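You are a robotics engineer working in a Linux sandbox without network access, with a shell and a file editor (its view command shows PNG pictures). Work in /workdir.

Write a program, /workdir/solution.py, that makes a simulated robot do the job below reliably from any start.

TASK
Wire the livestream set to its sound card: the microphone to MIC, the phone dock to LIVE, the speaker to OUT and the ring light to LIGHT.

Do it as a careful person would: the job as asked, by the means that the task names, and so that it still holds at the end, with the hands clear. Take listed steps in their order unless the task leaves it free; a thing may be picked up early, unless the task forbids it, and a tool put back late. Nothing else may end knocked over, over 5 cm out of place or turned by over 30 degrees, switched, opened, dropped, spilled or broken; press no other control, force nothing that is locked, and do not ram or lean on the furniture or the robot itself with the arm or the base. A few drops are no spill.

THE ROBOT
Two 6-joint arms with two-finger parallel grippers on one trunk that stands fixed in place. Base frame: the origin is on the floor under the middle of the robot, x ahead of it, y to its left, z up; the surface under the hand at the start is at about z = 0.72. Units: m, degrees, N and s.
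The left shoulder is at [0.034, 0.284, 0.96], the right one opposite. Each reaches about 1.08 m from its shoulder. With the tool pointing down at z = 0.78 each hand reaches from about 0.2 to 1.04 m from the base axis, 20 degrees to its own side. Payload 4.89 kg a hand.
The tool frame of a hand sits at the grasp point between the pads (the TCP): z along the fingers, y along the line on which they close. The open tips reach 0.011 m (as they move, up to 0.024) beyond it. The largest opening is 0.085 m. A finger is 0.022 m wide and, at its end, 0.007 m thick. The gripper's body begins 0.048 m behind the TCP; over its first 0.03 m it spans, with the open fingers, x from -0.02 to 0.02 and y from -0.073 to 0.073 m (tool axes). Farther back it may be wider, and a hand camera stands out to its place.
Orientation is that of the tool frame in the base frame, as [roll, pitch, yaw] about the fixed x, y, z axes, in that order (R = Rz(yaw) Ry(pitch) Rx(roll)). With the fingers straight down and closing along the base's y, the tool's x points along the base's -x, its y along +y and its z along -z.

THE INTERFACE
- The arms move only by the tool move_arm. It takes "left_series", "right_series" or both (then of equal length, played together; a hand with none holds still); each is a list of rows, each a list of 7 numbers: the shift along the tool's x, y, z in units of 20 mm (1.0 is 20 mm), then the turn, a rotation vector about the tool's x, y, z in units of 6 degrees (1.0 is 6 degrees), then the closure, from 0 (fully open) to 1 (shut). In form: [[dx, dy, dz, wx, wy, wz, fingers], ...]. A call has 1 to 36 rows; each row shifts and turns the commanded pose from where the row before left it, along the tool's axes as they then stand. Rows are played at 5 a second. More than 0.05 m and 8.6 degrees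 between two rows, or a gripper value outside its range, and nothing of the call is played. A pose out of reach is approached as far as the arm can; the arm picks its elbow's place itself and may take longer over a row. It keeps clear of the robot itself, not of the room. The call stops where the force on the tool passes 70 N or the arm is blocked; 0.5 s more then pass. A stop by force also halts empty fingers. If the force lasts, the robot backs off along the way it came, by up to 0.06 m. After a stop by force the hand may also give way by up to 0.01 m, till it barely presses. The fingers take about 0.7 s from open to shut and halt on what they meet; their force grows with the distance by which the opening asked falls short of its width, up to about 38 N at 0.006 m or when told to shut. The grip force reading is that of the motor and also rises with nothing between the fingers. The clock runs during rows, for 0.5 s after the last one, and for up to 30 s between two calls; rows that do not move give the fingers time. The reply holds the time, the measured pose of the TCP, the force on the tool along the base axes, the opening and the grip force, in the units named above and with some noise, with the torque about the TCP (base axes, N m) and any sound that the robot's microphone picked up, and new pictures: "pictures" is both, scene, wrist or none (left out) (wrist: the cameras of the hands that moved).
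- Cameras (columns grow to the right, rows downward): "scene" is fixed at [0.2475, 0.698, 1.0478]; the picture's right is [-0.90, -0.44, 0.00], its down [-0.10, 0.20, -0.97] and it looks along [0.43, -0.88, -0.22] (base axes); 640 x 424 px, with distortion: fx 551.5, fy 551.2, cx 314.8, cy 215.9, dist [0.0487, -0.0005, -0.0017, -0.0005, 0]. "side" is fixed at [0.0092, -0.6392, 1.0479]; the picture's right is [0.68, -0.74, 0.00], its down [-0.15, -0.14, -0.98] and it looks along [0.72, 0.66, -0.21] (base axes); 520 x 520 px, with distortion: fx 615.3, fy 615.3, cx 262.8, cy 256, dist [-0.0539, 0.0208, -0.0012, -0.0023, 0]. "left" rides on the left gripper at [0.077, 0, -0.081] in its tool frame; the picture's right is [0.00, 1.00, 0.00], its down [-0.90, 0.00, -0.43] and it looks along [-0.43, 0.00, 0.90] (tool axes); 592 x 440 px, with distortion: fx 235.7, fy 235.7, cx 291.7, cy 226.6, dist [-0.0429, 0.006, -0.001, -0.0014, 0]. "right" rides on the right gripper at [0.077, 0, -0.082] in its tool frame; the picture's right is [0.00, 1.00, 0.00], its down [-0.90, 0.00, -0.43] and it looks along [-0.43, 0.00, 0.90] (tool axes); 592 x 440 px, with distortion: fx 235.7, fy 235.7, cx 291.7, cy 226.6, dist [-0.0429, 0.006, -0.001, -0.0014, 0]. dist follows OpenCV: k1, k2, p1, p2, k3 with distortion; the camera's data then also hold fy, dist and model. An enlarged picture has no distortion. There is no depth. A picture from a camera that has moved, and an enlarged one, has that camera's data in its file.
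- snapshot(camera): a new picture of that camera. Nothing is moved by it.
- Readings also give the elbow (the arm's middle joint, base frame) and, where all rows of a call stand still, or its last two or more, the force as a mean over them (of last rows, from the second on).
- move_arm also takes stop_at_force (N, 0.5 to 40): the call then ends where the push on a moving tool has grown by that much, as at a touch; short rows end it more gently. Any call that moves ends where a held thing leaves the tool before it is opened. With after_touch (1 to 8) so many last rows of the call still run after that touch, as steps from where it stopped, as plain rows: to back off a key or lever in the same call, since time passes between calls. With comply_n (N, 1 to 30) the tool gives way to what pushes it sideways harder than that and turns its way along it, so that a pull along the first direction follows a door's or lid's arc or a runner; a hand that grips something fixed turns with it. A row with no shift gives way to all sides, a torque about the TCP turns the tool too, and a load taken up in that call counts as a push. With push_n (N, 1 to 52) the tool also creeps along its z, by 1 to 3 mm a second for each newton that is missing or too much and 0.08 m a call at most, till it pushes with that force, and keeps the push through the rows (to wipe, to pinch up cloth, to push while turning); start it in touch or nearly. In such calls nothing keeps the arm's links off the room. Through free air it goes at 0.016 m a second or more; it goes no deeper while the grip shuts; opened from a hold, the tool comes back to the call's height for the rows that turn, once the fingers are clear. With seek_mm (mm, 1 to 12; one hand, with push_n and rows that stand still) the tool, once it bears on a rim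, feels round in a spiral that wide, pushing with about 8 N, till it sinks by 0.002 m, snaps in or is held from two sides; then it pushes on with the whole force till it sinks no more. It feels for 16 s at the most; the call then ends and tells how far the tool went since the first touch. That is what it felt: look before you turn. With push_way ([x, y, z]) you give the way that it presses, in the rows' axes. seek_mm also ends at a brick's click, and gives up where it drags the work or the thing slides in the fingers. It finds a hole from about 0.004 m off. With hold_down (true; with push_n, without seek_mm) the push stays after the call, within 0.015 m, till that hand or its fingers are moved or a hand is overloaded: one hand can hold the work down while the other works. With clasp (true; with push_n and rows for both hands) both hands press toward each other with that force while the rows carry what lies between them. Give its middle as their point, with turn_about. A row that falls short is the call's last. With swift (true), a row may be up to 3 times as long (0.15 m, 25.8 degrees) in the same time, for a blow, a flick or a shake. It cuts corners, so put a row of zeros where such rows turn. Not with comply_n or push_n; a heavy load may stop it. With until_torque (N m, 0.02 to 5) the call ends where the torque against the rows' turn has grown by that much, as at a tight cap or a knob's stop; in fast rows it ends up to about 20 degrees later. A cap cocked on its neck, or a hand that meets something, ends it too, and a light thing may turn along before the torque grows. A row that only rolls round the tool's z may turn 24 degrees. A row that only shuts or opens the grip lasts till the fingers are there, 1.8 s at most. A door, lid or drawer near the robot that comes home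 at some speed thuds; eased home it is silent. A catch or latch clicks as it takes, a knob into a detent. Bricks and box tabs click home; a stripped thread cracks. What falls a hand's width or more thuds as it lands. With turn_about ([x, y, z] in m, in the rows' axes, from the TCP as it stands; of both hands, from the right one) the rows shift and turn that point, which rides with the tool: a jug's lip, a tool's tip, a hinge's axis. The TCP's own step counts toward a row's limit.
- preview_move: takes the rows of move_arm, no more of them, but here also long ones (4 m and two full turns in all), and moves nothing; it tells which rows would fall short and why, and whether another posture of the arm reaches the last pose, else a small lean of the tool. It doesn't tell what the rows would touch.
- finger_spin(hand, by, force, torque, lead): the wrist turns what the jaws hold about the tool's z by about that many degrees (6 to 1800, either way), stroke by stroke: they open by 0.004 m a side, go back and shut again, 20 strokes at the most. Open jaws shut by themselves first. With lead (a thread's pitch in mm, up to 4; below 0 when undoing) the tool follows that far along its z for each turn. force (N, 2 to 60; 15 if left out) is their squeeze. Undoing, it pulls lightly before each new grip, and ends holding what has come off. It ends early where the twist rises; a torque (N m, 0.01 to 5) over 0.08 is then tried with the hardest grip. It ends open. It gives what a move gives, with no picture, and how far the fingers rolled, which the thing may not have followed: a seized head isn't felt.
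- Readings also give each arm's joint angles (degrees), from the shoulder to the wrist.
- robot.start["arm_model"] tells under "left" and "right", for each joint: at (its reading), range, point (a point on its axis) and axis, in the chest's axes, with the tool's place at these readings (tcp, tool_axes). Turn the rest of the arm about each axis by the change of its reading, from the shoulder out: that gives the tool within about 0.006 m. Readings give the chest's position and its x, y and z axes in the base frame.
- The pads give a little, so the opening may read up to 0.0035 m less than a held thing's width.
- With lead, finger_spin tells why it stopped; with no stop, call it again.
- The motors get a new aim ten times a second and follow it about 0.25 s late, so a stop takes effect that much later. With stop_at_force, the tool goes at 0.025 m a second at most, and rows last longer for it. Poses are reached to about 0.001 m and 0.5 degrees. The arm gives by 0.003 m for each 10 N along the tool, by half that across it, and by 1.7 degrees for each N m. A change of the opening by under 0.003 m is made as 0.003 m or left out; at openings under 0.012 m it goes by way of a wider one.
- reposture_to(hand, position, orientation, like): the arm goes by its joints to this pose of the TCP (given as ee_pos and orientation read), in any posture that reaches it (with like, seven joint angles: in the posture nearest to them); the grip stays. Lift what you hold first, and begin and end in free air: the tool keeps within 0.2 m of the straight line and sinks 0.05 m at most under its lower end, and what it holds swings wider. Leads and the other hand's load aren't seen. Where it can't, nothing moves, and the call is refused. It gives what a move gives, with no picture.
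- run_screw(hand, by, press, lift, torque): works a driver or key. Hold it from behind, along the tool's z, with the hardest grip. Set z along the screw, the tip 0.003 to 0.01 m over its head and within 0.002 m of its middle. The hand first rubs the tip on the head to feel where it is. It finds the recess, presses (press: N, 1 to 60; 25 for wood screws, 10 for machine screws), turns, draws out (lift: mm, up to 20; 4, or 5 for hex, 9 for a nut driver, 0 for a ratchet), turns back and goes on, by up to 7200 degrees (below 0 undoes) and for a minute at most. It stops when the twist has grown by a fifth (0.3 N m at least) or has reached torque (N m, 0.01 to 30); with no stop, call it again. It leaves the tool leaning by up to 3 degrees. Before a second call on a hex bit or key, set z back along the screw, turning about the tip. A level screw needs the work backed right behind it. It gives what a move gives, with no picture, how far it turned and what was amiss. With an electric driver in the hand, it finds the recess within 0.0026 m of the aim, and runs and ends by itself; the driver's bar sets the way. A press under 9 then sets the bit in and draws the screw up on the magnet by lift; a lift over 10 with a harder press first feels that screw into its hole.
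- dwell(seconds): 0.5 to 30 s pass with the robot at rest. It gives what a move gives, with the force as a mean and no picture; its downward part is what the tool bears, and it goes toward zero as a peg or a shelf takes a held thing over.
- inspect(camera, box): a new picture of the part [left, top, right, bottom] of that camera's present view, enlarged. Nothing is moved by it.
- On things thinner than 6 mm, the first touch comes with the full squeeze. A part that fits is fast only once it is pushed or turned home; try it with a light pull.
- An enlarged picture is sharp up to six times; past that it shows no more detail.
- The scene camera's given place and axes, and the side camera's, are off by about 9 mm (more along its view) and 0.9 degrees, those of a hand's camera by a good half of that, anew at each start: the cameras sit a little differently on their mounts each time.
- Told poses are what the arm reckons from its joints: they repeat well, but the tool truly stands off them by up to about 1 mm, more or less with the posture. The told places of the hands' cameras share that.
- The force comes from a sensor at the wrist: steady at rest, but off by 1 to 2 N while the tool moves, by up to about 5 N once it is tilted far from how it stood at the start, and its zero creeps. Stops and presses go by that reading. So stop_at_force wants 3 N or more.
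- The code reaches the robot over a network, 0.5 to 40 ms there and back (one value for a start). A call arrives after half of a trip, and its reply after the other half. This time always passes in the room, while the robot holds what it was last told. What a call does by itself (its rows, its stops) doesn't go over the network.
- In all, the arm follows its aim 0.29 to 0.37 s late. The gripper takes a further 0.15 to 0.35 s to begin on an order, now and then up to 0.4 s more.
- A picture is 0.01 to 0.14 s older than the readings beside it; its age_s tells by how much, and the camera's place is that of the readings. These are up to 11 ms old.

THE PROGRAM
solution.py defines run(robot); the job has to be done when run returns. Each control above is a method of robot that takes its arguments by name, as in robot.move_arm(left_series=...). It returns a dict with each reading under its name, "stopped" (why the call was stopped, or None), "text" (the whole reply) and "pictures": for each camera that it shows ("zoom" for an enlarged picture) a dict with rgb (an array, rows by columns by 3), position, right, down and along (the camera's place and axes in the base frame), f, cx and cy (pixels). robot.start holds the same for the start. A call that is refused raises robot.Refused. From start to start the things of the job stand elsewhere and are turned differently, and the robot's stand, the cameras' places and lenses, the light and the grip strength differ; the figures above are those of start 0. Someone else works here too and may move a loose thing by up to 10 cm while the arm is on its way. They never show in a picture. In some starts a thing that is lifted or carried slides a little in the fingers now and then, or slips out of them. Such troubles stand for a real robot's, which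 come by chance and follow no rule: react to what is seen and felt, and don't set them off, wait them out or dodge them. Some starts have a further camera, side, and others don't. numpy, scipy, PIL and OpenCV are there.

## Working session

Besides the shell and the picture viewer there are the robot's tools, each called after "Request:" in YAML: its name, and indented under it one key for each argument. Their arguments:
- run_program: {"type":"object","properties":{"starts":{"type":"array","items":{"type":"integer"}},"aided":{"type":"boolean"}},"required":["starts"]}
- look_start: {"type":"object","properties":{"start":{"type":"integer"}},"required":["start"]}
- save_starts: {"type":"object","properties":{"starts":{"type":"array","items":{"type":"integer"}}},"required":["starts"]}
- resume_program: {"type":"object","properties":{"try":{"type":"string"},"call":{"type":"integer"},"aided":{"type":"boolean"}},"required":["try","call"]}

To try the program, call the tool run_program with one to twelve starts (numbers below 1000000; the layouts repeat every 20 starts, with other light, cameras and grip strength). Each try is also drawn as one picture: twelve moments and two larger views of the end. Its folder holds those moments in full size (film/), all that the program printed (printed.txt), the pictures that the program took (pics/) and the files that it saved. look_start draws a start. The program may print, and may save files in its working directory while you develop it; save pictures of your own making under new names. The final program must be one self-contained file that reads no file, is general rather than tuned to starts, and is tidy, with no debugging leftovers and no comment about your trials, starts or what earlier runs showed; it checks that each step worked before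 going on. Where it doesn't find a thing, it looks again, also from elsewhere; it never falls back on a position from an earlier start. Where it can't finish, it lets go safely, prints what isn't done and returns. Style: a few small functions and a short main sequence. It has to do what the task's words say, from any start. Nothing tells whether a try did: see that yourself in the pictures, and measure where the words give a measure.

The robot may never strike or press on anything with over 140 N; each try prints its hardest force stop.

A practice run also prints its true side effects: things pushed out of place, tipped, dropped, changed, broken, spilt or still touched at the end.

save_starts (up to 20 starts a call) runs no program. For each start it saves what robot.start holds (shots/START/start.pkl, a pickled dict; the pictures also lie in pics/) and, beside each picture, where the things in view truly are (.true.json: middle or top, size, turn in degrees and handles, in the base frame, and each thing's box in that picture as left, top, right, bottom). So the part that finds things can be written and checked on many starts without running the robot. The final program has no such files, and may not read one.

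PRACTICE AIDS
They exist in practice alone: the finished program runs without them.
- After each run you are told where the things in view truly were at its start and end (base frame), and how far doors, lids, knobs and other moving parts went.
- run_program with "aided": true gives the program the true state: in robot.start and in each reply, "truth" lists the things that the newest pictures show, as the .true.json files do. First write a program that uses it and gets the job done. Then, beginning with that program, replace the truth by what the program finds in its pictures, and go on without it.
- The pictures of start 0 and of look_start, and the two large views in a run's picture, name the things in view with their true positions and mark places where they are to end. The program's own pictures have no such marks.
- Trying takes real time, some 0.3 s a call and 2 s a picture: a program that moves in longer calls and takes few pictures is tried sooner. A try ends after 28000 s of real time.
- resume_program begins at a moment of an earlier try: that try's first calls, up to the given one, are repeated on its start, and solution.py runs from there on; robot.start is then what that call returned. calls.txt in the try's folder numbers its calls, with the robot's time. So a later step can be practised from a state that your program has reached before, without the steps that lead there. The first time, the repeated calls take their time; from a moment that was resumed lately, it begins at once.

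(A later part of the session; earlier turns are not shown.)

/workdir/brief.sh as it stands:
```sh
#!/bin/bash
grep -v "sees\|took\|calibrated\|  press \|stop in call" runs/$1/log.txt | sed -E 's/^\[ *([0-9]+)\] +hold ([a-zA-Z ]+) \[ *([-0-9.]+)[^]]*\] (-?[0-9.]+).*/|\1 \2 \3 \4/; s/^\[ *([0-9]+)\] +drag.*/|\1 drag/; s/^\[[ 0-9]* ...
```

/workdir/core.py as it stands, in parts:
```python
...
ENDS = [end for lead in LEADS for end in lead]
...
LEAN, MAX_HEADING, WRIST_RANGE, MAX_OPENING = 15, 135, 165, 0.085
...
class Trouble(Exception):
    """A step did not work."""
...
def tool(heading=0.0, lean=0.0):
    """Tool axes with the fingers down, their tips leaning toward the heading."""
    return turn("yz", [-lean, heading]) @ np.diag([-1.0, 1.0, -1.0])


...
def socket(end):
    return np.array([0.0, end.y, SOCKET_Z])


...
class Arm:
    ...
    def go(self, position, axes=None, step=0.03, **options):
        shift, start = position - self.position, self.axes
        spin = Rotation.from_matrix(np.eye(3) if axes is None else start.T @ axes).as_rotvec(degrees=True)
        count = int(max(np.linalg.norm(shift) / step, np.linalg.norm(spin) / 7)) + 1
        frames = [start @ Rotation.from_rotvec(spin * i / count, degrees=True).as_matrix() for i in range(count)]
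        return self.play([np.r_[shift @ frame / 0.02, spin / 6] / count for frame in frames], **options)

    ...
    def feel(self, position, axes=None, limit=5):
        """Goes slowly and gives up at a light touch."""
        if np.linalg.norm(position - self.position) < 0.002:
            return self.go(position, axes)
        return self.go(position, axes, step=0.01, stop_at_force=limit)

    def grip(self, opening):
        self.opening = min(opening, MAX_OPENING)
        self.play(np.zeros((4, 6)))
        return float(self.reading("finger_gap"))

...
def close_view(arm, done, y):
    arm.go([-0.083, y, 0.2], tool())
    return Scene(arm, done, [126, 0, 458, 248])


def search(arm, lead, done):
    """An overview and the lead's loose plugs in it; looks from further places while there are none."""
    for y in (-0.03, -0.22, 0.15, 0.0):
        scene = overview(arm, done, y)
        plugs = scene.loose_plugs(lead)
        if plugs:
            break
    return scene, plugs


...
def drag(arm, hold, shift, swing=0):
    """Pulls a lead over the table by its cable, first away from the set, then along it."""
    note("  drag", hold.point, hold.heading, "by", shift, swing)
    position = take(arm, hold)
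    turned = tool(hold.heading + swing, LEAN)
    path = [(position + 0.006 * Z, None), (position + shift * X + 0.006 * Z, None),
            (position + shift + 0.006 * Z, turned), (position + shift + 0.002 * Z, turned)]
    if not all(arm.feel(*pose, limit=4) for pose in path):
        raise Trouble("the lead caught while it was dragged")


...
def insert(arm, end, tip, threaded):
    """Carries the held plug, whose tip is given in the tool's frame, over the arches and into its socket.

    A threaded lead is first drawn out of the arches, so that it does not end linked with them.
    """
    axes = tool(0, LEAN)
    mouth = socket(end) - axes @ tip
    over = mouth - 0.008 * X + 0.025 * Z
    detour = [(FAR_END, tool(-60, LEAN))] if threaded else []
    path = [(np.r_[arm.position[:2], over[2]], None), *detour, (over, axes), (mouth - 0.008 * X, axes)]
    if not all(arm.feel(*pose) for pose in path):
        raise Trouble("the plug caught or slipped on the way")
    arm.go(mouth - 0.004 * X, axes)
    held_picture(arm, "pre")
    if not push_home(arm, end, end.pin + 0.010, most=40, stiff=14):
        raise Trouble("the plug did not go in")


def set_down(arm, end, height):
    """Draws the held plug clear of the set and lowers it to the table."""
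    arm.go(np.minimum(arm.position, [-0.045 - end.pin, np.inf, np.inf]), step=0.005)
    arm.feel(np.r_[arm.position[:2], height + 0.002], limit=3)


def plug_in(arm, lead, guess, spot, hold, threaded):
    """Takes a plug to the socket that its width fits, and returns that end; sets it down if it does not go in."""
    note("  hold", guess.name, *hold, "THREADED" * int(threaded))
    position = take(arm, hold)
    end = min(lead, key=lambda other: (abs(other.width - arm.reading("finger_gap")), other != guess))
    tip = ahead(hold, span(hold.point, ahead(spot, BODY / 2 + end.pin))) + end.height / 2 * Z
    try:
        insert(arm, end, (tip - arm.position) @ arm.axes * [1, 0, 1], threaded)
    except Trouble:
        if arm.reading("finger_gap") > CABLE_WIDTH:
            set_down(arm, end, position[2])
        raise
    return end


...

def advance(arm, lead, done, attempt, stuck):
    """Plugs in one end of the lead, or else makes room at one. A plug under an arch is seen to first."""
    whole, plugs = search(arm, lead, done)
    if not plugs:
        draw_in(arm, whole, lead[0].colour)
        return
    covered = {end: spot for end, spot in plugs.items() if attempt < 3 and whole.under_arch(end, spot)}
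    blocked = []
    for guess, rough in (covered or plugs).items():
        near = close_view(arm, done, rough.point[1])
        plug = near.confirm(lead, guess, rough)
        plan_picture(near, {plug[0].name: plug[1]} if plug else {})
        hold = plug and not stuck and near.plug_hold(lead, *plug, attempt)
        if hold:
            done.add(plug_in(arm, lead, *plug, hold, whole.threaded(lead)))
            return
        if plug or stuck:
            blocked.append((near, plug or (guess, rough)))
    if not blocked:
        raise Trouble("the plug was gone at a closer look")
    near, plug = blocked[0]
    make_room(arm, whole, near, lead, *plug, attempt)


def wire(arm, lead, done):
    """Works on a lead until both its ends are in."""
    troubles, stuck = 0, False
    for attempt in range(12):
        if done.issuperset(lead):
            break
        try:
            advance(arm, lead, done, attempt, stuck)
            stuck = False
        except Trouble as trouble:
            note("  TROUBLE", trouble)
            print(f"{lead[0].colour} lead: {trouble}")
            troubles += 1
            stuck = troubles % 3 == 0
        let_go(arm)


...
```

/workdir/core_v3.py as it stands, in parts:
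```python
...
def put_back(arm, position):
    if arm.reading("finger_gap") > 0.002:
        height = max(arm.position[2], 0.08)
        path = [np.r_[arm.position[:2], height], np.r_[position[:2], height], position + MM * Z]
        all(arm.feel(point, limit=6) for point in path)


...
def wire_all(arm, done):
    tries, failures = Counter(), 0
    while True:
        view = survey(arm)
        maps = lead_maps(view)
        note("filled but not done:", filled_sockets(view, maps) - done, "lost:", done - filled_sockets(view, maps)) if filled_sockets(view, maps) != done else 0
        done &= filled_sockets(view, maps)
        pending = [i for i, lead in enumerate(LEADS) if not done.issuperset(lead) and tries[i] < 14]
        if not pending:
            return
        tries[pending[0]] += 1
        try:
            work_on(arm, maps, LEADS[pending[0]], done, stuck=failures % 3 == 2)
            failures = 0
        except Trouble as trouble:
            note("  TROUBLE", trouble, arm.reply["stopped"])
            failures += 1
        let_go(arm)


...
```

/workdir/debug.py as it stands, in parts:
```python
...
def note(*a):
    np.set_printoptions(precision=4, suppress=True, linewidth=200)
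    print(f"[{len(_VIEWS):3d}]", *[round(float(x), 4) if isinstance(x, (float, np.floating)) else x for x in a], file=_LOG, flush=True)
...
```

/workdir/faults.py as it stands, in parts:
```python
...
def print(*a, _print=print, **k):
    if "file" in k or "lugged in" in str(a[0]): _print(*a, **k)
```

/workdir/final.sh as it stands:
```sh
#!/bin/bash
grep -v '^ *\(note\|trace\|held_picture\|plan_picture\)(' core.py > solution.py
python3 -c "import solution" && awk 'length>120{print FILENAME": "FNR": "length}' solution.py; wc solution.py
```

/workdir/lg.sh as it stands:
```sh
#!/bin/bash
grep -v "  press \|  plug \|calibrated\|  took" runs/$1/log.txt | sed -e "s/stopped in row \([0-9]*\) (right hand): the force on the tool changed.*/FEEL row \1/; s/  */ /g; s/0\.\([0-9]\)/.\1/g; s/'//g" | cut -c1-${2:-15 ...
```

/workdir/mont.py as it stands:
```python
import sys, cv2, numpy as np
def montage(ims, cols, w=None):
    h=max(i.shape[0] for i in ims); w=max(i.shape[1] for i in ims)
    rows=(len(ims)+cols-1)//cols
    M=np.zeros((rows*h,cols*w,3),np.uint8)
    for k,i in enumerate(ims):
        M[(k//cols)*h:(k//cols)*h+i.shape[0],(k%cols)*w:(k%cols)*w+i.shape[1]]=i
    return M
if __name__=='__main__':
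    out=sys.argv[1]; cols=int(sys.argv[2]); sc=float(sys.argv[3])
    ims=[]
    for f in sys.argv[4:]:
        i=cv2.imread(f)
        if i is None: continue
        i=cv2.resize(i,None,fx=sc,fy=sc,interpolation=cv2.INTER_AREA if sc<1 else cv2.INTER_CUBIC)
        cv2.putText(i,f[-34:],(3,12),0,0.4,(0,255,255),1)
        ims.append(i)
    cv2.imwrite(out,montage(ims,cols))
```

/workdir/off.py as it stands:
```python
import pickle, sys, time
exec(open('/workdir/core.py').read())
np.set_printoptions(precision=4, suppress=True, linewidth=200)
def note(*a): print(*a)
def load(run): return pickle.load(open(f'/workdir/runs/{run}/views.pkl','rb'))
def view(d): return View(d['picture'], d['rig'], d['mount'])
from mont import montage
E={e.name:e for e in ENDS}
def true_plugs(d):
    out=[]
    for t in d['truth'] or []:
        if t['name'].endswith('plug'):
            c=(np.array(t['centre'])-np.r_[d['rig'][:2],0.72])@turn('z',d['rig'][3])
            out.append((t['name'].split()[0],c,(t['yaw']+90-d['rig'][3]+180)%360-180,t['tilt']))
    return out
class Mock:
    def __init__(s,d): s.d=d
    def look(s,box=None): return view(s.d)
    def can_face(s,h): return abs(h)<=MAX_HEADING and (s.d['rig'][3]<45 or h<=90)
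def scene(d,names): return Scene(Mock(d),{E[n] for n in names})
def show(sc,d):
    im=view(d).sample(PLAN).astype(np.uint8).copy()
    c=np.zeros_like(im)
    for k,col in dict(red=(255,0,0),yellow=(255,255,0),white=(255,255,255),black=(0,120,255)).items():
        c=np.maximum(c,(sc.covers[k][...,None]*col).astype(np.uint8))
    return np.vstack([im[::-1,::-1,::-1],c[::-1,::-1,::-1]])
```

```bash
cd /workdir && sed -n 283,312p core.py; cat t9.py plans.py
```

```text
    covers["black"] *= 1 - cv2.dilate(covers["red"] + covers["yellow"], np.ones((5, 5))).clip(0, 1)
    return {colour: cover * seen for colour, cover in covers.items()}


def match(cover, heading, *boxes):
    """Weighted mean cover in boxes (weight, back, front, inner, outer) on both sides of a heading, at each cell."""
    offsets = np.arange(-45, 46) * MM
    along, across = np.moveaxis(grid(offsets, offsets, 0.0) @ turn("z", heading)[:, :2], -1, 0)
    stencil = 0
    for weight, back, front, inner, outer in boxes:
        inside = (ramp(np.minimum(along - back, front - along), -MM / 2, MM / 2)
                  * ramp(np.minimum(np.abs(across) - inner, outer - np.abs(across)), -MM / 2, MM / 2))
        stencil = stencil + weight * inside / inside.sum()
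    return cv2.filter2D(cover, -1, stencil)


def find_plugs(cover, end):
    """Places where a body of this plug's size has its cable behind it and bare table around it."""
    half, side = BODY / 2, end.width / 2
    shape = [(0.8, -half, half, -1, side), (0.2, -half - 0.02, -half, -1, 0.002),
             (-0.6, -half, half, side + MM, side + 0.004), (-0.2, half + MM, half + 0.006, -1, side),
             (-0.2, -half - 0.005, -half - MM, 0.0045, side + 0.002)]
    headings = np.arange(-180, 180, 5)
    scores = np.stack([match(cover, heading, *shape) - 0.05 * (abs(heading) > 100) for heading in headings])
    best, found = scores.max(0), []
    while best.max() > 0.5 and len(found) < 4:
        point = least(-best)
        found.append(Spot(point, headings[scores[(..., *cell(point))].argmax()], best.max()))
        best[span(PLAN, point) < 0.02] = 0
    return found
exec(open('off.py').read())
import glob,os,re
rows=[]
for run in sorted(glob.glob('runs/0*')):
    n=int(run[5:8])
    if n<15 or n in (18,19,21,22,24,25) or not os.path.exists(run+'/views.pkl'): continue
    V=load(os.path.basename(run)); last=None
    for l in open(run+'/log.txt'):
        m=re.match(r'\[ *(\d+)\]\s+hold (ring light|\w+)',l)
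        if m: last=m.group(2)
        m=re.match(r'\[ *(\d+)\]\s+push (\w+) peak (\d+)',l)
        if m and last:
            d=V[int(m.group(1))-1]; e=E[last]; last=None
            P=[p for p in true_plugs(d) if abs(p[1][1]-d['position'][1])<0.004 and p[1][2]>0.02]
            if not P: continue
            _,c,h,t=P[0]; e=min(ENDS,key=lambda e:abs(e.y-c[1]))
            rows.append((e.name,run[5:],m.group(2),int(m.group(3)),round((c[0]+BODY/2+e.pin)*1e3,1),round((c[1]-e.y)*1e3,1),round((c[2]-SOCKET_Z)*1e3,1),round(h),t,round((d['rig'][2]-.72)*1e3,1),int(m.group(1))-1))
pickle.dump(rows,open('rows.pkl','wb'))
for e in ENDS:
    R=[r for r in rows if r[0]==e.name]; A=np.array([r[3:10] for r in R],float)
    print(e.name,len(R),'fail',sum(r[2]=='FAIL' for r in R),'peak',np.percentile(A[:,0],[0,50,90,100]),'xyz',A[:,1:4].mean(0).round(2),A[:,1:4].std(0).round(2),'tilt',sorted(set(A[:,5])))
for r in sorted([r for r in rows if r[0] in('MIC','microphone')],key=lambda r:-r[3])[:16]: print(*r)
"""plans.py run cols k1 k2 ... : plan views"""
exec(open('off.py').read())
V=load(sys.argv[1]); ims=[]
for k in map(int,sys.argv[3:]):
    im=view(V[k]).sample(PLAN)[::-1,::-1,::-1].astype(np.uint8).copy()
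    cv2.putText(im,str(k),(5,280),0,0.7,(0,0,255),2); ims.append(im)
cv2.imwrite('v/m.png',montage(ims,int(sys.argv[2])))
```

```bash
cd /workdir && sed -n 535,556p runs/034_start21212/calls.txt | cut -c1-330; ls runs/034_start21212 runs/034_start21212/film | head -40; cat off.py; sed -n 312,335p core.py
```

```text
535 760.5 s snapshot
536 763.6 s move_arm
537 763.6 s inspect
538 766.3 s move_arm
539 766.3 s inspect
540 770.5 s move_arm
541 771.4 s move_arm
542 773.8 s move_arm
543 774.6 s move_arm
544 776.5 s move_arm
545 777.4 s move_arm
546 779.7 s move_arm
547 781.4 s move_arm
548 783.4 s move_arm
549 784.4 s move_arm
550 786.3 s move_arm
551 786.3 s snapshot
552 788.5 s move_arm
553 788.6 s inspect
554 790.9 s move_arm
555 791.8 s move_arm
556 794.1 s move_arm
runs/034_start21212:
calls.txt
film
film.png
log.txt
pics
printed.txt
solution.py
views.pkl

runs/034_start21212/film:
00_0s.png
01_50s.png
02_125s.png
03_197s.png
04_310s.png
05_479s.png
06_738s.png
07_911s.png
08_1125s.png
09_1385s.png
10_1890s.png
11_2161s.png
import pickle, sys, time
exec(open('/workdir/core.py').read())
np.set_printoptions(precision=4, suppress=True, linewidth=200)
def note(*a): print(*a)
def load(run): return pickle.load(open(f'/workdir/runs/{run}/views.pkl','rb'))
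def view(d): return View(d['picture'], d['rig'], d['mount'])
from mont import montage
E={e.name:e for e in ENDS}
def true_plugs(d):
    out=[]
    for t in d['truth'] or []:
        if t['name'].endswith('plug'):
            c=(np.array(t['centre'])-np.r_[d['rig'][:2],0.72])@turn('z',d['rig'][3])
            out.append((t['name'].split()[0],c,(t['yaw']+90-d['rig'][3]+180)%360-180,t['tilt']))
    return out
class Mock:
    def __init__(s,d): s.d=d
    def look(s,box=None): return view(s.d)
    def can_face(s,h): return abs(h)<=MAX_HEADING and (s.d['rig'][3]<45 or h<=90)
def scene(d,names): return Scene(Mock(d),{E[n] for n in names})
def show(sc,d):
    im=view(d).sample(PLAN).astype(np.uint8).copy()
    c=np.zeros_like(im)
    for k,col in dict(red=(255,0,0),yellow=(255,255,0),white=(255,255,255),black=(0,120,255)).items():
        c=np.maximum(c,(sc.covers[k][...,None]*col).astype(np.uint8))
    return np.vstack([im[::-1,::-1,::-1],c[::-1,::-1,::-1]])
    return found


def cables(cover, shortest=0.04):
    """The cover without its short pieces, such as bright pins and glints on the table."""
    _, labels, boxes, _ = cv2.connectedComponentsWithStats((cover > 0.5).astype(np.uint8))
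    return cover * (labels > 0) * (np.hypot(boxes[:, 2], boxes[:, 3]) * MM > shortest)[labels]


def distance_from(mask):
    return cv2.distanceTransform((mask == 0).astype(np.uint8), cv2.DIST_L2, 3) * MM


class Scene:
    """The leads in one picture. A lead with both ends done stands out from the set as an arch."""

    def __init__(self, arm, done, box=None):
        self.arm, self.done, self.covers = arm, done, lead_covers(arm.look(box))

    def others(self, colour):
        return cables(sum(cover for other, cover in self.covers.items() if other != colour), 0.028)

    def loose_plugs(self, lead):
        """The lead's plugs on the table, each under the end that its size and side suit best."""
```

```bash
cd /workdir && python3 plans.py 034_start21212 2 50 53 56 57 59 && cat > t10.py <<'EOF'
exec(open('off.py').read())
V=load(sys.argv[1])
for k in map(int,sys.argv[2:]):
    d=V[k]
    print(k,d['tag'],(d['position']*1000).round(1))
    for p in true_plugs(d):
        if d['tag']!='pre' or abs(p[1][1]-d['position'][1])<0.01: print('    ',p[0],(p[1]*1000).round(1),round(p[2]),p[3])
EOF
python3 t10.py 034_start21212 14 17 20 26 29 32 38 48 51 54 60
```

```text
14 pre [-59.2  72.3  55.9]
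     red [-35.4  72.1  36. ] 0 89
     white [-44.4  77.1   5. ] 7 90
17 pre [-58.7  71.6  55.4]
     red [-41.4  71.1  46. ] 0 91
     white [-55.4  71.1  32. ] 0 96
20 pre [-56.7  71.5  54.7]
     red [-37.4  72.1  46. ] 0 98
     white [-43.4  76.1   5. ] 1 90
26 pre [-58.3  72.2  55.8]
     red [-35.4  72.1  41. ] -2 101
29 pre [-58.7  71.6  54.9]
     red [-37.4  71.1  45. ] -3 111
32 pre [-59.   71.9  56.4]
     red [-38.4  72.1  46. ] -5 113
38 pre [-59.7  72.2  54.8]
     red [-35.4  72.1  36. ] -1 91
48 pre [-35.4 152.2  57.6]
     white [-26.4 153.1  36. ] 0 90
51 pre [-29.8 151.3  57.4]
     white [-24.4 151.1  38. ] 0 77
54 pre [-35.7 151.5  57.9]
     white [-25.4 152.1  38. ] 0 76
60 pre [-36.  151.8  58.5]
     white [-58.4 142.1   7. ] -59 80
     white [-24.4 152.1  36. ] 0 91
```

View /workdir/v/m.png

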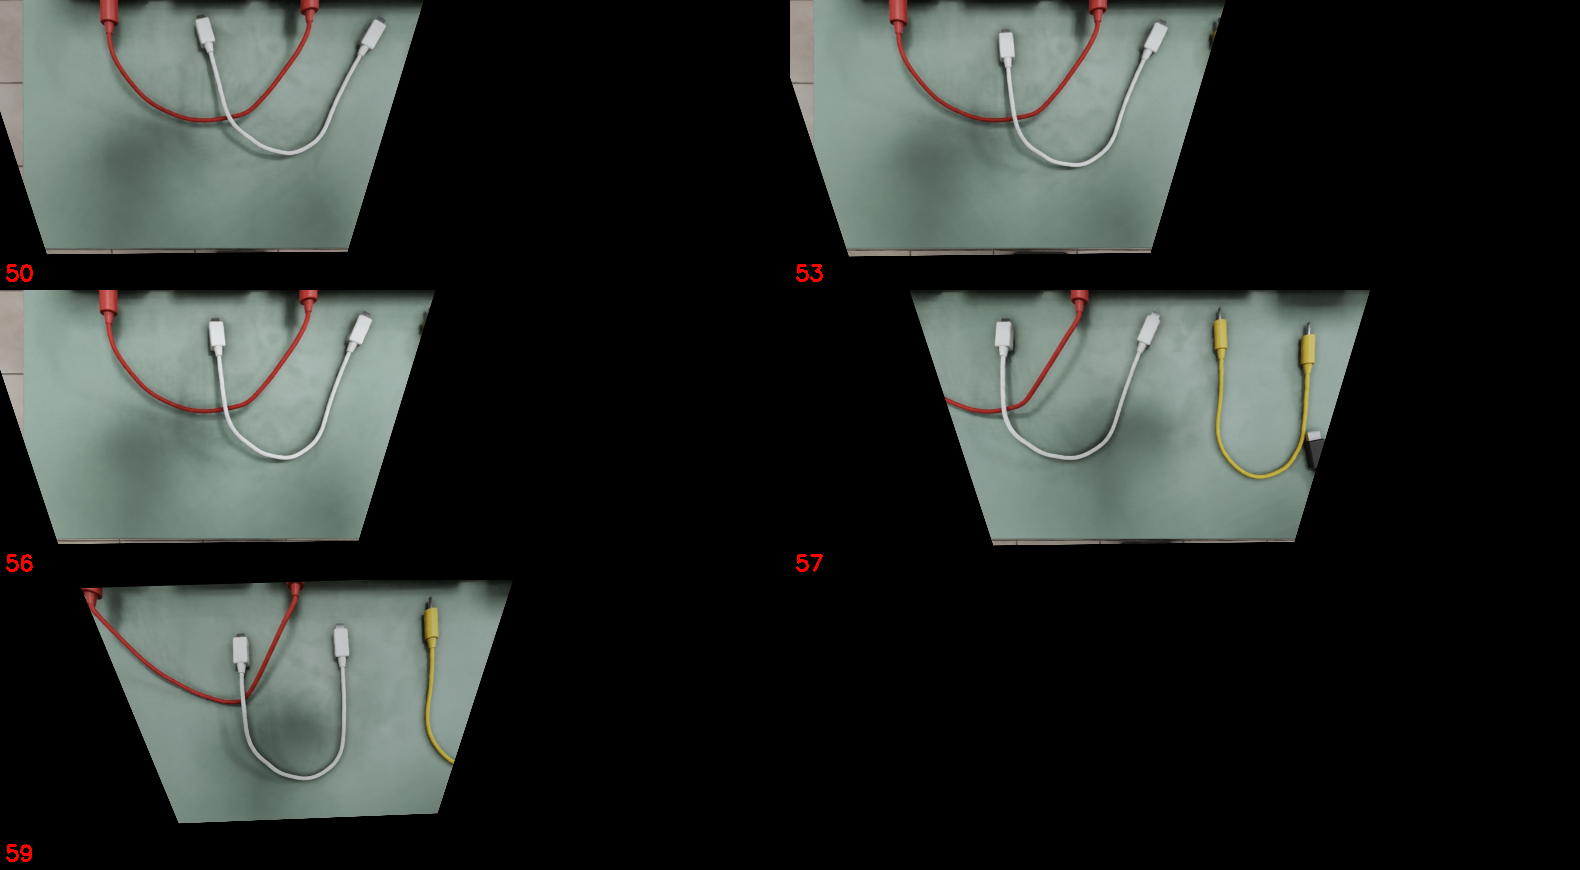

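```bash
cd /workdir && python3 plans.py 034_start21212 2 111 112 113 120 121 127 && python3 t10.py 034_start21212 112 120
```

```text
112  [-108.9  -29.8  250. ]
     red [ -7.4 250.1  36. ] 0 90
     red [-0.4 72.1 36. ] -1 90
     white [-15.4  38.1  37. ] -8 88
     white [-11.4 151.1  36. ] 5 90
     yellow [ -8.3 -35.9  36. ] 0 90
     yellow [  -8.3 -154.9   36. ] 0 90
     black [-10.3 -71.9  36. ] -1 90
     black [ -83.3 -148.9    6. ] -23 90
120  [-110.4  -30.   249.3]
     red [  0.6 250.1  36. ] 0 90
     red [ 0.6 72.1 36. ] 0 90
     white [-70.4  62.1  10. ] -64 65
     white [-11.4 152.1  36. ] 0 90
     yellow [ -7.3 -35.9  36. ] 0 91
     yellow [  -7.3 -154.9   36. ] 0 91
     black [-10.3 -71.9  36. ] 0 91
     black [ -59.3 -166.9    6. ] -11 90
```

View /workdir/v/m.png

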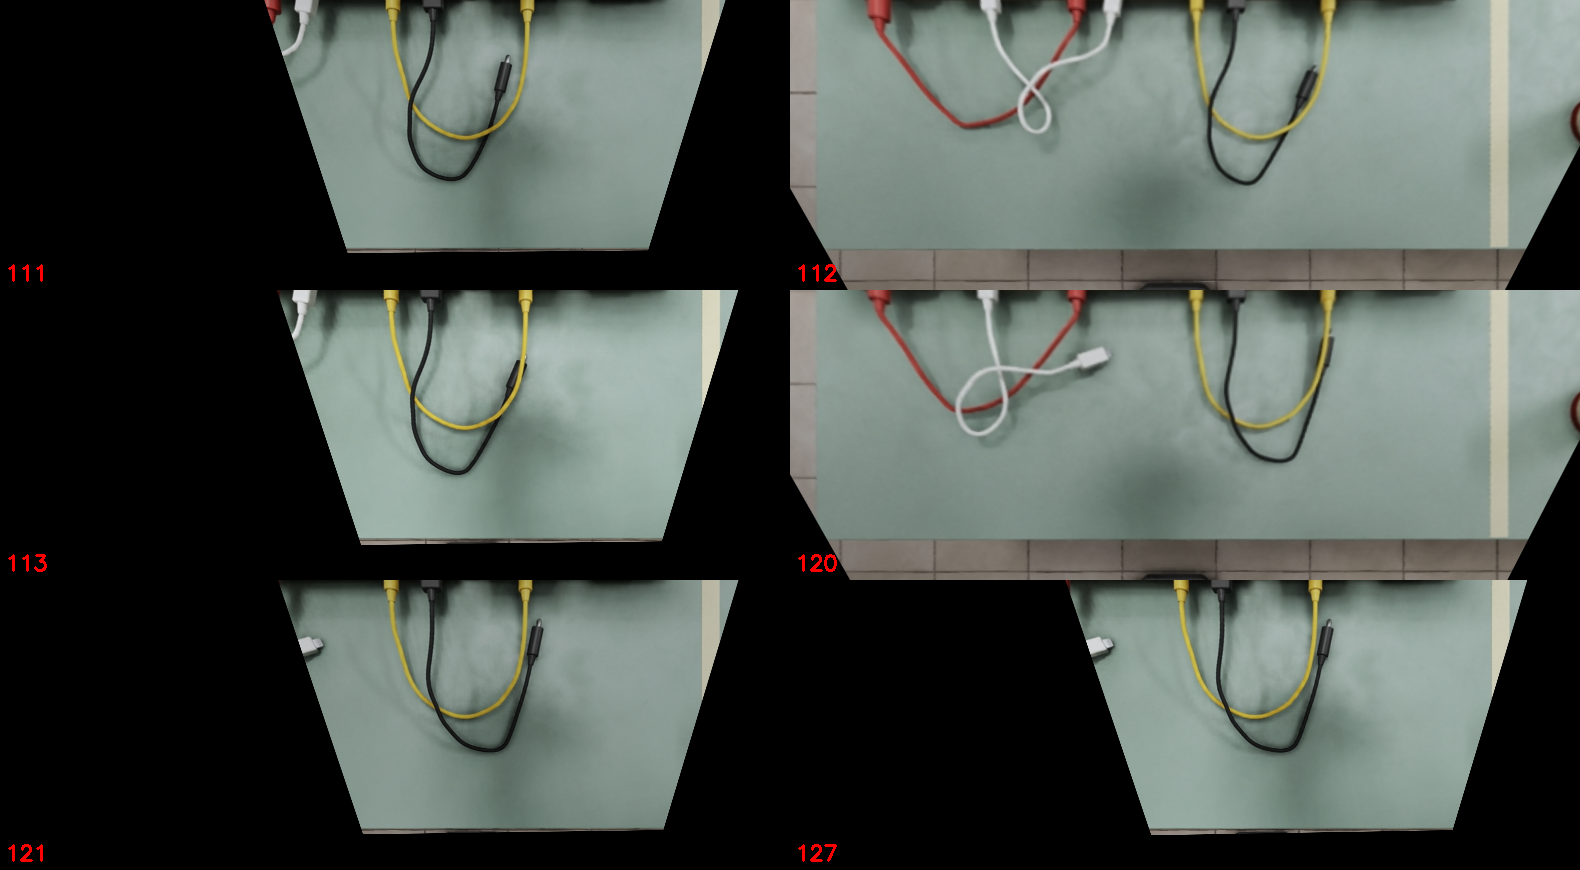

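```bash
cd /workdir && python3 - <<'EOF'
s=open('core.py').read()
def rep(a,b):
    global s
    assert s.count(a)==1,(s.count(a),a)
    s=s.replace(a,b)
rep('''    def grip(self, opening):''','''    def follow(self, path, limit=5):
        """Feels its way through the poses; where something catches, it eases back and gives up."""
        for position, axes in path:
            start = self.position
            if not self.feel(position, axes, limit):
                back = start - self.position
                self.go(self.position + back * 0.02 / max(np.linalg.norm(back), 0.02), step=0.01)
                return False
        return True

    def grip(self, opening):''')
rep('''    if not all(arm.feel(*pose, limit=4) for pose in path):''','''    if not arm.follow(path, limit=4):''')
rep('''    if not all(arm.feel(*pose) for pose in path):''','''    if not arm.follow(path):''')
rep('''def set_down(arm, end, height):
    """Draws the held plug clear of the set and lowers it to the table."""
    arm.go(np.minimum(arm.position, [-0.045 - end.pin, np.inf, np.inf]), step=0.005)
    arm.feel(np.r_[arm.position[:2], height + 0.002], limit=3)
''','''def put_back(arm, end, position, axes):
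    """Draws the held plug clear of the set and lays it down where it was taken."""
    arm.go(np.minimum(arm.position, [-0.04 - end.pin, np.inf, np.inf]), step=0.005)
    arm.follow([(np.r_[arm.position[:2], 0.08], None), (np.r_[position[:2], 0.08], axes)])
    arm.feel(np.r_[arm.position[:2], position[2] + 0.002], limit=3)
''')
rep("set_down(arm, end, position[2])","put_back(arm, end, position, tool(hold.heading, LEAN))")
rep("and returns that end; sets it down if it does not go in","and returns that end; puts it back if it does not go in")
rep('''def search(arm, lead, done):''','''def search(arm, lead, done, aside):''')
rep('''for y in (-0.03, -0.22, 0.15, 0.0):''','''for y in (aside - 0.03, -0.22, 0.15, 0.0):''')
rep('''def advance(arm, lead, done, attempt, stuck):
    """Plugs in one end of the lead, or else makes room at one. A plug under an arch is seen to first."""
    whole, plugs = search(arm, lead, done)
''','''def advance(arm, lead, done, attempt, failures):
    """Plugs in one end of the lead, or else makes room at one. A plug under an arch is seen to first.

    After a failure it looks from aside, and after two in a row it moves the plug before taking it again.
    """
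    aside, stuck = (0, 0.07, -0.07)[failures % 3], failures % 3 == 2
    whole, plugs = search(arm, lead, done, aside)
''')
rep("near = close_view(arm, done, rough.point[1])","near = close_view(arm, done, rough.point[1] + aside)")
rep('''    troubles, stuck = 0, False
''','''    failures = 0
''')
rep('''            advance(arm, lead, done, attempt, stuck)
            stuck = False
''','''            advance(arm, lead, done, attempt, failures)
            failures = 0
''')
rep('''            troubles += 1
            stuck = troubles % 3 == 0
''','''            failures += 1
''')
open('core.py','w').write(s)
EOF
cat > faults2.py <<'EOF'


# ---- injected faults: each plug once either misses its socket or is let fall on the way
_insert = insert; _COUNT = {}
def insert(arm, end, tip, threaded):
    _COUNT[end] = _COUNT.get(end, 0) + 1
    if _COUNT[end] > 1:
        return _insert(arm, end, tip, threaded)
    rng = np.random.default_rng(int(abs(arm.frame[0]) * 1e7) + ENDS.index(end))
    if rng.random() < 0.5:
        note("  FAULT miss")
        return _insert(arm, end, tip + (-0.006 * Z) @ tool(0, LEAN), threaded)
    part = rng.uniform(0.1, 1)
    note("  FAULT drop", round(part, 1))
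    axes = tool(0, LEAN); over = socket(end) - axes @ tip - 0.008 * X + 0.025 * Z
    spin = Rotation.from_matrix(axes @ arm.axes.T).as_rotvec()
    arm.follow([(np.r_[arm.position[:2], over[2]], None), (np.r_[(arm.position + part * (over - arm.position))[:2], over[2]], Rotation.from_rotvec(spin * part).as_matrix() @ arm.axes)])
    arm.grip(0.03); arm.grip(0)
    raise Trouble("dropped")
def print(*a, _print=print, **k):
    if "file" in k or "lugged in" in str(a[0]): _print(*a, **k)
EOF
cat core.py faults2.py debug.py > solution.py; python3 -c "import solution"
```

```text
(no output)
```

Request:
run_program:
  starts: [21212,6505,64,79]
  aided: true

```text
start 21212: the program ran to its end; ended at 1034 s after 728 calls; force stops 0; side effects: none; picture: runs/035_start21212/film.png
truly, at the start (base frame, m): red lead middle [0.577, 0.244, 0.723]; red plug middle [0.683, 0.269, 0.727], turned -102.0 degrees; red plug middle [0.665, 0.178, 0.727], turned -102.0 degrees; white lead middle [0.617, 0.011, 0.723]; white plug middle [0.698, 0.067, 0.725], turned -83.0 degrees; white plug middle [0.709, -0.024, 0.725], turned -83.0 degrees; yellow lead middle [0.604, -0.098, 0.723]; yellow plug middle [0.701, -0.067, 0.726], turned -99.0 degrees; yellow plug middle [0.687, -0.158, 0.726], turned -99.0 degrees; black lead middle [0.505, -0.229, 0.723]; black plug middle [0.582, -0.166, 0.725], turned -78.0 degrees; black plug middle [0.601, -0.256, 0.726], turned -78.0 degrees; shadow drum middle [0.62, -0.455, 0.759], turned -90.0 degrees; phin leaflet middle [0.934, -0.01, 0.853], turned 90.0 degrees; sweets tray leaflet middle [0.934, -0.45, 0.853], turned 90.0 degrees; electric candle middle [0.575, -0.54, 0.762], turned -90.0 degrees
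truly, at the end (base frame, m): red lead middle [0.655, 0.152, 0.748]; red plug middle [0.743, 0.24, 0.756], turned -90.0 degrees; red plug middle [0.743, 0.062, 0.756], turned -90.0 degrees; white lead middle [0.646, 0.084, 0.744]; white plug middle [0.731, 0.142, 0.756], turned -90.0 degrees; white plug middle [0.731, 0.026, 0.756], turned -90.0 degrees; yellow lead middle [0.647, -0.106, 0.743]; yellow plug middle [0.735, -0.046, 0.756], turned -90.0 degrees; yellow plug middle [0.735, -0.165, 0.756], turned -90.0 degrees; black lead middle [0.655, -0.171, 0.748]; black plug middle [0.732, -0.082, 0.756], turned -90.0 degrees; black plug middle [0.733, -0.262, 0.756], turned -90.0 degrees; phin leaflet middle [0.934, -0.01, 0.853], turned 90.0 degrees
All four leads are plugged in.

start 6505: the program ran to its end; ended at 1083 s after 739 calls; force stops 0; side effects: none; picture: runs/035_start6505/film.png
truly, at the start (base frame, m): red lead middle [0.562, 0.256, 0.723]; red plug middle [0.671, 0.248, 0.727], turned -119.0 degrees; red plug middle [0.626, 0.168, 0.727], turned -119.0 degrees; white lead middle [0.507, 0.011, 0.722]; white plug middle [0.545, 0.093, 0.725], turned -62.0 degrees; white plug middle [0.622, 0.008, 0.725], turned -72.0 degrees; yellow lead middle [0.539, 0.014, 0.724]; yellow plug middle [0.647, 0.043, 0.726], turned -96.0 degrees; yellow plug middle [0.611, -0.04, 0.726], turned -91.0 degrees; black lead middle [0.618, -0.315, 0.723]; black plug middle [0.688, -0.244, 0.725], turned -73.0 degrees; black plug middle [0.716, -0.332, 0.726], turned -72.0 degrees; shadow drum middle [0.62, -0.455, 0.759], turned -90.0 degrees; sweets tray leaflet middle [0.934, -0.45, 0.853], turned 90.0 degrees; electric candle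 middle [0.575, -0.54, 0.762], turned -90.0 degrees; green lantern roof middle [0.755, -0.555, 0.741], turned -90.0 degrees
truly, at the end (base frame, m): red lead middle [0.656, 0.151, 0.744]; red plug middle [0.743, 0.24, 0.756], turned -90.0 degrees; red plug middle [0.743, 0.062, 0.756], turned -90.0 degrees; white lead middle [0.646, 0.084, 0.744]; white plug middle [0.731, 0.142, 0.756], turned -90.0 degrees; white plug middle [0.731, 0.026, 0.755], turned -90.0 degrees; yellow lead middle [0.647, -0.105, 0.742]; yellow plug middle [0.735, -0.046, 0.756], turned -90.0 degrees; yellow plug middle [0.735, -0.165, 0.756], turned -90.0 degrees; black lead middle [0.655, -0.171, 0.746]; black plug middle [0.732, -0.082, 0.756], turned -90.0 degrees; black plug middle [0.732, -0.262, 0.755], turned -91.0 degrees; phin leaflet middle [0.934, -0.01, 0.853], turned 90.0 degrees
All four leads are plugged in.

start 64: the program ran to its end; ended at 968 s after 683 calls; force stops 0; side effects: none; picture: runs/035_start64/film.png
truly, at the start (base frame, m): red lead middle [0.524, 0.223, 0.723]; red plug middle [0.63, 0.25, 0.727], turned -101.0 degrees; red plug middle [0.612, 0.16, 0.727], turned -101.0 degrees; white lead middle [0.528, 0.084, 0.723]; white plug middle [0.625, 0.102, 0.725], turned -108.0 degrees; white plug middle [0.597, 0.014, 0.725], turned -108.0 degrees; yellow lead middle [0.532, -0.126, 0.723]; yellow plug middle [0.614, -0.066, 0.726], turned -81.0 degrees; yellow plug middle [0.629, -0.157, 0.726], turned -81.0 degrees; black lead middle [0.485, -0.297, 0.723]; black plug middle [0.567, -0.241, 0.725], turned -83.0 degrees; black plug middle [0.578, -0.332, 0.726], turned -83.0 degrees; shadow drum middle [0.57, -0.505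, 0.759], turned -90.0 degrees; phin leaflet middle [0.884, -0.06, 0.853], turned 90.0 degrees; electric candle middle [0.525, -0.59, 0.762], turned -90.0 degrees
truly, at the end (base frame, m): red lead middle [0.605, 0.101, 0.747]; red plug middle [0.693, 0.19, 0.756], turned -90.0 degrees; red plug middle [0.693, 0.012, 0.756], turned -90.0 degrees; white lead middle [0.597, 0.035, 0.743]; white plug middle [0.681, 0.092, 0.756], turned -90.0 degrees; white plug middle [0.681, -0.024, 0.756], turned -90.0 degrees; yellow lead middle [0.597, -0.156, 0.743]; yellow plug middle [0.685, -0.096, 0.756], turned -90.0 degrees; yellow plug middle [0.685, -0.215, 0.756], turned -90.0 degrees; black lead middle [0.605, -0.221, 0.747]; black plug middle [0.682, -0.132, 0.756], turned -90.0 degrees; black plug middle [0.683, -0.312, 0.756], turned -90.0 degrees; phin leaflet middle [0.884, -0.06, 0.853], turned 90.0 degrees
All four leads are plugged in.

start 79: the program ran to its end; ended at 1069 s after 743 calls; force stops 0; side effects: none; picture: runs/035_start79/film.png
truly, at the start (base frame, m): red lead middle [0.399, -0.203, 0.723]; red plug middle [0.363, -0.1, 0.727], turned -6.0 degrees; red plug middle [0.454, -0.109, 0.727], turned -6.0 degrees; white lead middle [0.558, -0.168, 0.723]; white plug middle [0.522, -0.076, 0.725], turned -7.0 degrees; white plug middle [0.613, -0.087, 0.725], turned -7.0 degrees; yellow lead middle [0.677, -0.096, 0.723]; yellow plug middle [0.62, -0.012, 0.726], turned 8.0 degrees; yellow plug middle [0.711, 0.001, 0.726], turned 8.0 degrees; black lead middle [0.838, -0.141, 0.723]; black plug middle [0.771, -0.067, 0.725], turned 14.0 degrees; black plug middle [0.861, -0.044, 0.726], turned 14.0 degrees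; phin leaflet middle [0.61, 0.235, 0.853], turned -180.0 degrees; red phin cup middle [0.735, 0.415, 0.75], turned -180.0 degrees; small coffee glass middle [0.83, 0.387, 0.759], turned -180.0 degrees; gold phin cup middle [0.455, 0.405, 0.75], turned -180.0 degrees
truly, at the end (base frame, m): red lead middle [0.449, -0.044, 0.745]; red plug middle [0.36, 0.043, 0.756], turned 0.0 degrees; red plug middle [0.538, 0.043, 0.756], turned 0.0 degrees; white lead middle [0.516, -0.053, 0.745]; white plug middle [0.458, 0.031, 0.756], turned 0.0 degrees; white plug middle [0.574, 0.031, 0.756], turned 0.0 degrees; yellow lead middle [0.706, -0.053, 0.743]; yellow plug middle [0.646, 0.035, 0.756], turned 0.0 degrees; yellow plug middle [0.765, 0.035, 0.756], turned 0.0 degrees; black lead middle [0.771, -0.044, 0.747]; black plug middle [0.682, 0.033, 0.756], turned 0.0 degrees; black plug middle [0.862, 0.033, 0.756], turned 0.0 degrees; phin leaflet middle [0.61, 0.235, 0.853], turned -180.0 degrees; blue phin lid middle [0.34, 0.39, 0.737], turned -180.0 degrees; gold phin cup middle [0.455, 0.405, 0.75], turned -180.0 degrees
All four leads are plugged in.
```

```bash
cd /workdir && for s in 21212 6505 64 79; do ./brief.sh 035_start$s; echo; done
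```

```text
|14 MIC -0.0949 -10 FAULT miss p31  |18 microphone -0.0838 45 FAULT miss p28  |22 drag |24 MIC -0.0968 -20 SNAP18 |27 microphone -0.0573 35 SNAP18 |30 drag |32 dock -0.075 5 FAULT drop 0.2 TROUBLE dropped TROUBLE the plug was gone at a closer look |37 drag |40 LIVE -0.0379 10 FAULT miss p41  |43 dock -0.0549 20 SNAP16 |46 LIVE -0.0407 -30 SNAP16 |49 speaker -0.0639 -10 FAULT miss p31  |52 speaker -0.0789 -10 SNAP19 |55 OUT -0.048 5 FAULT miss p30  |58 OUT -0.0579 10 SNAP16 |61 LIGHT -0.1689 15 FAULT drop 0.8 TROUBLE dropped |63 LIGHT -0.064 -5 SNAP23 |66 ring light -0.1327 -65 FAULT drop 0.7 TROUBLE dropped |68 ring light -0.0535 -30 SNAP13 p26 p27 p27 p28 p25 p27 p30 p28 VERDICT r:microphone(1,0) r:MIC(1,0) w:dock(-11,0) w:LIVE(-11,0) y:OUT(-7,0) y:speaker(-7,0) b:LIGHT(-10,0) b:ring light(-9,0) 

|14 MIC -0.1315 -30 FAULT miss p29  |17 MIC -0.046 -5 SNAP21 |20 microphone -0.0828 45 FAULT miss p29  |23 microphone -0.1041 40 SNAP16 |26 dock -0.2025 30 FAULT drop 1.0 TROUBLE dropped |28 dock -0.0449 -10 SNAP16 |31 LIVE -0.1041 -40 FAULT miss p38  |34 LIVE -0.1108 -45 SNAP15 |37 drag TROUBLE no place to drag the plug to TROUBLE no place to drag the plug to |44 drag |46 speaker -0.181 -75 FAULT drop 0.6 TROUBLE dropped |48 speaker -0.0888 -45 SNAP14 |51 OUT -0.0916 25 FAULT drop 0.9 TROUBLE dropped |53 OUT -0.0398 20 SNAP16 |56 ring light -0.0318 20 FAULT miss p28  |59 ring light -0.0439 15 SNAP19 |62 LIGHT -0.0435 -30 FAULT miss p39  |65 LIGHT -0.0535 -30 SNAP16 p27 p26 p27 p29 p26 p26 p28 p25 VERDICT r:microphone(1,-0) r:MIC(1,-0) w:dock(-11,-0) w:LIVE(-11,-0) y:OUT(-8,-0) y:speaker(-8,-0) b:LIGHT(-11,-0) b:ring light(-11,-1) 

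|14 MIC -0.0969 -10 FAULT miss p30  |17 MIC -0.057 -5 SNAP19 |20 microphone -0.0896 50 FAULT drop 0.7 TROUBLE dropped |22 microphone -0.0721 40 SNAP18 |25 dock -0.0719 -15 FAULT miss p40  |28 dock -0.0809 -15 SNAP17 |31 LIVE -0.1034 -20 FAULT drop 0.3 TROUBLE dropped |33 drag |35 LIVE -0.1366 -50 SNAP16 |38 speaker -0.0729 10 FAULT drop 0.4 TROUBLE dropped |40 speaker -0.0559 10 SNAP15 |43 OUT -0.0833 35 FAULT drop 0.2 TROUBLE dropped |45 OUT -0.0675 30 SNAP18 |48 LIGHT -0.133 5 FAULT miss p39  |51 LIGHT -0.149 5 SNAP21 |54 ring light -0.111 -60 FAULT miss p29  |57 ring light -0.1163 -55 SNAP16 p30 p29 p27 p28 p26 p26 p27 p25 VERDICT r:microphone(1,0) r:MIC(2,0) w:dock(-11,0) w:LIVE(-10,0) y:OUT(-6,0) y:speaker(-6,0) b:LIGHT(-9,0) b:ring light(-8,0) 

|15 MIC -0.17 -5 FAULT drop 0.1 TROUBLE dropped |17 MIC -0.158 0 SNAP19 |20 microphone -0.1454 70 FAULT drop 0.6 TROUBLE dropped |22 microphone -0.0771 40 SNAP19 |25 dock -0.123 -5 FAULT miss p39  |28 dock -0.1319 -10 SNAP19 |31 LIVE -0.1183 -55 FAULT drop 1.0 TROUBLE dropped |33 drag |35 LIVE -0.1008 -45 SNAP15 |38 speaker -0.0499 10 FAULT miss p24  |41 speaker -0.0669 10 SNAP16 |44 OUT -0.0635 30 FAULT miss p26  |47 OUT -0.0775 30 SNAP16 |50 drag |52 LIGHT -0.1329 15 FAULT miss p39  |55 LIGHT -0.1489 15 SNAP17 |58 ring light -0.0906 -50 FAULT miss p20  |61 ring light -0.1006 -50 SNAP13 p26 p30 p27 p28 p25 p25 p31 p24 VERDICT r:microphone(1,-0) r:MIC(1,-0) w:dock(-11,-0) w:LIVE(-11,-0) y:OUT(-7,-0) y:speaker(-7,-0) b:LIGHT(-9,-0) b:ring light(-9,-0) 
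```

```bash
cd /workdir && for s in 21212 6505 64 79; do echo $s; ./lg.sh 035_start$s 120 | grep "stop in\|heard"; done; cp core.py core_v7.py; ./final.sh; cp solution.py final_v7.py
```

```text
21212
[ 15] stop in call 60 stopped in row 1 (right hand): the held thing left the tool; the commanded pose is now the measure
[ 19] stop in call 96 stopped in row 8 (right hand): the held thing left the tool; the commanded pose is now the measure
[ 50] stop in call 392 FEEL row 6
[ 56] stop in call 474 FEEL row 6
6505
[ 15] stop in call 58 stopped in row 3 (right hand): the held thing left the tool; the commanded pose is now the measure
[ 21] stop in call 157 FEEL row 6
[ 57] stop in call 495 FEEL row 6
64
[ 15] stop in call 61 stopped in row 1 (right hand): the held thing left the tool; the commanded pose is now the measure
[ 55] stop in call 515 FEEL row 6
79
[ 45] stop in call 399 FEEL row 6
[ 59] stop in call 566 FEEL row 6
  651  3924 30542 solution.py
```

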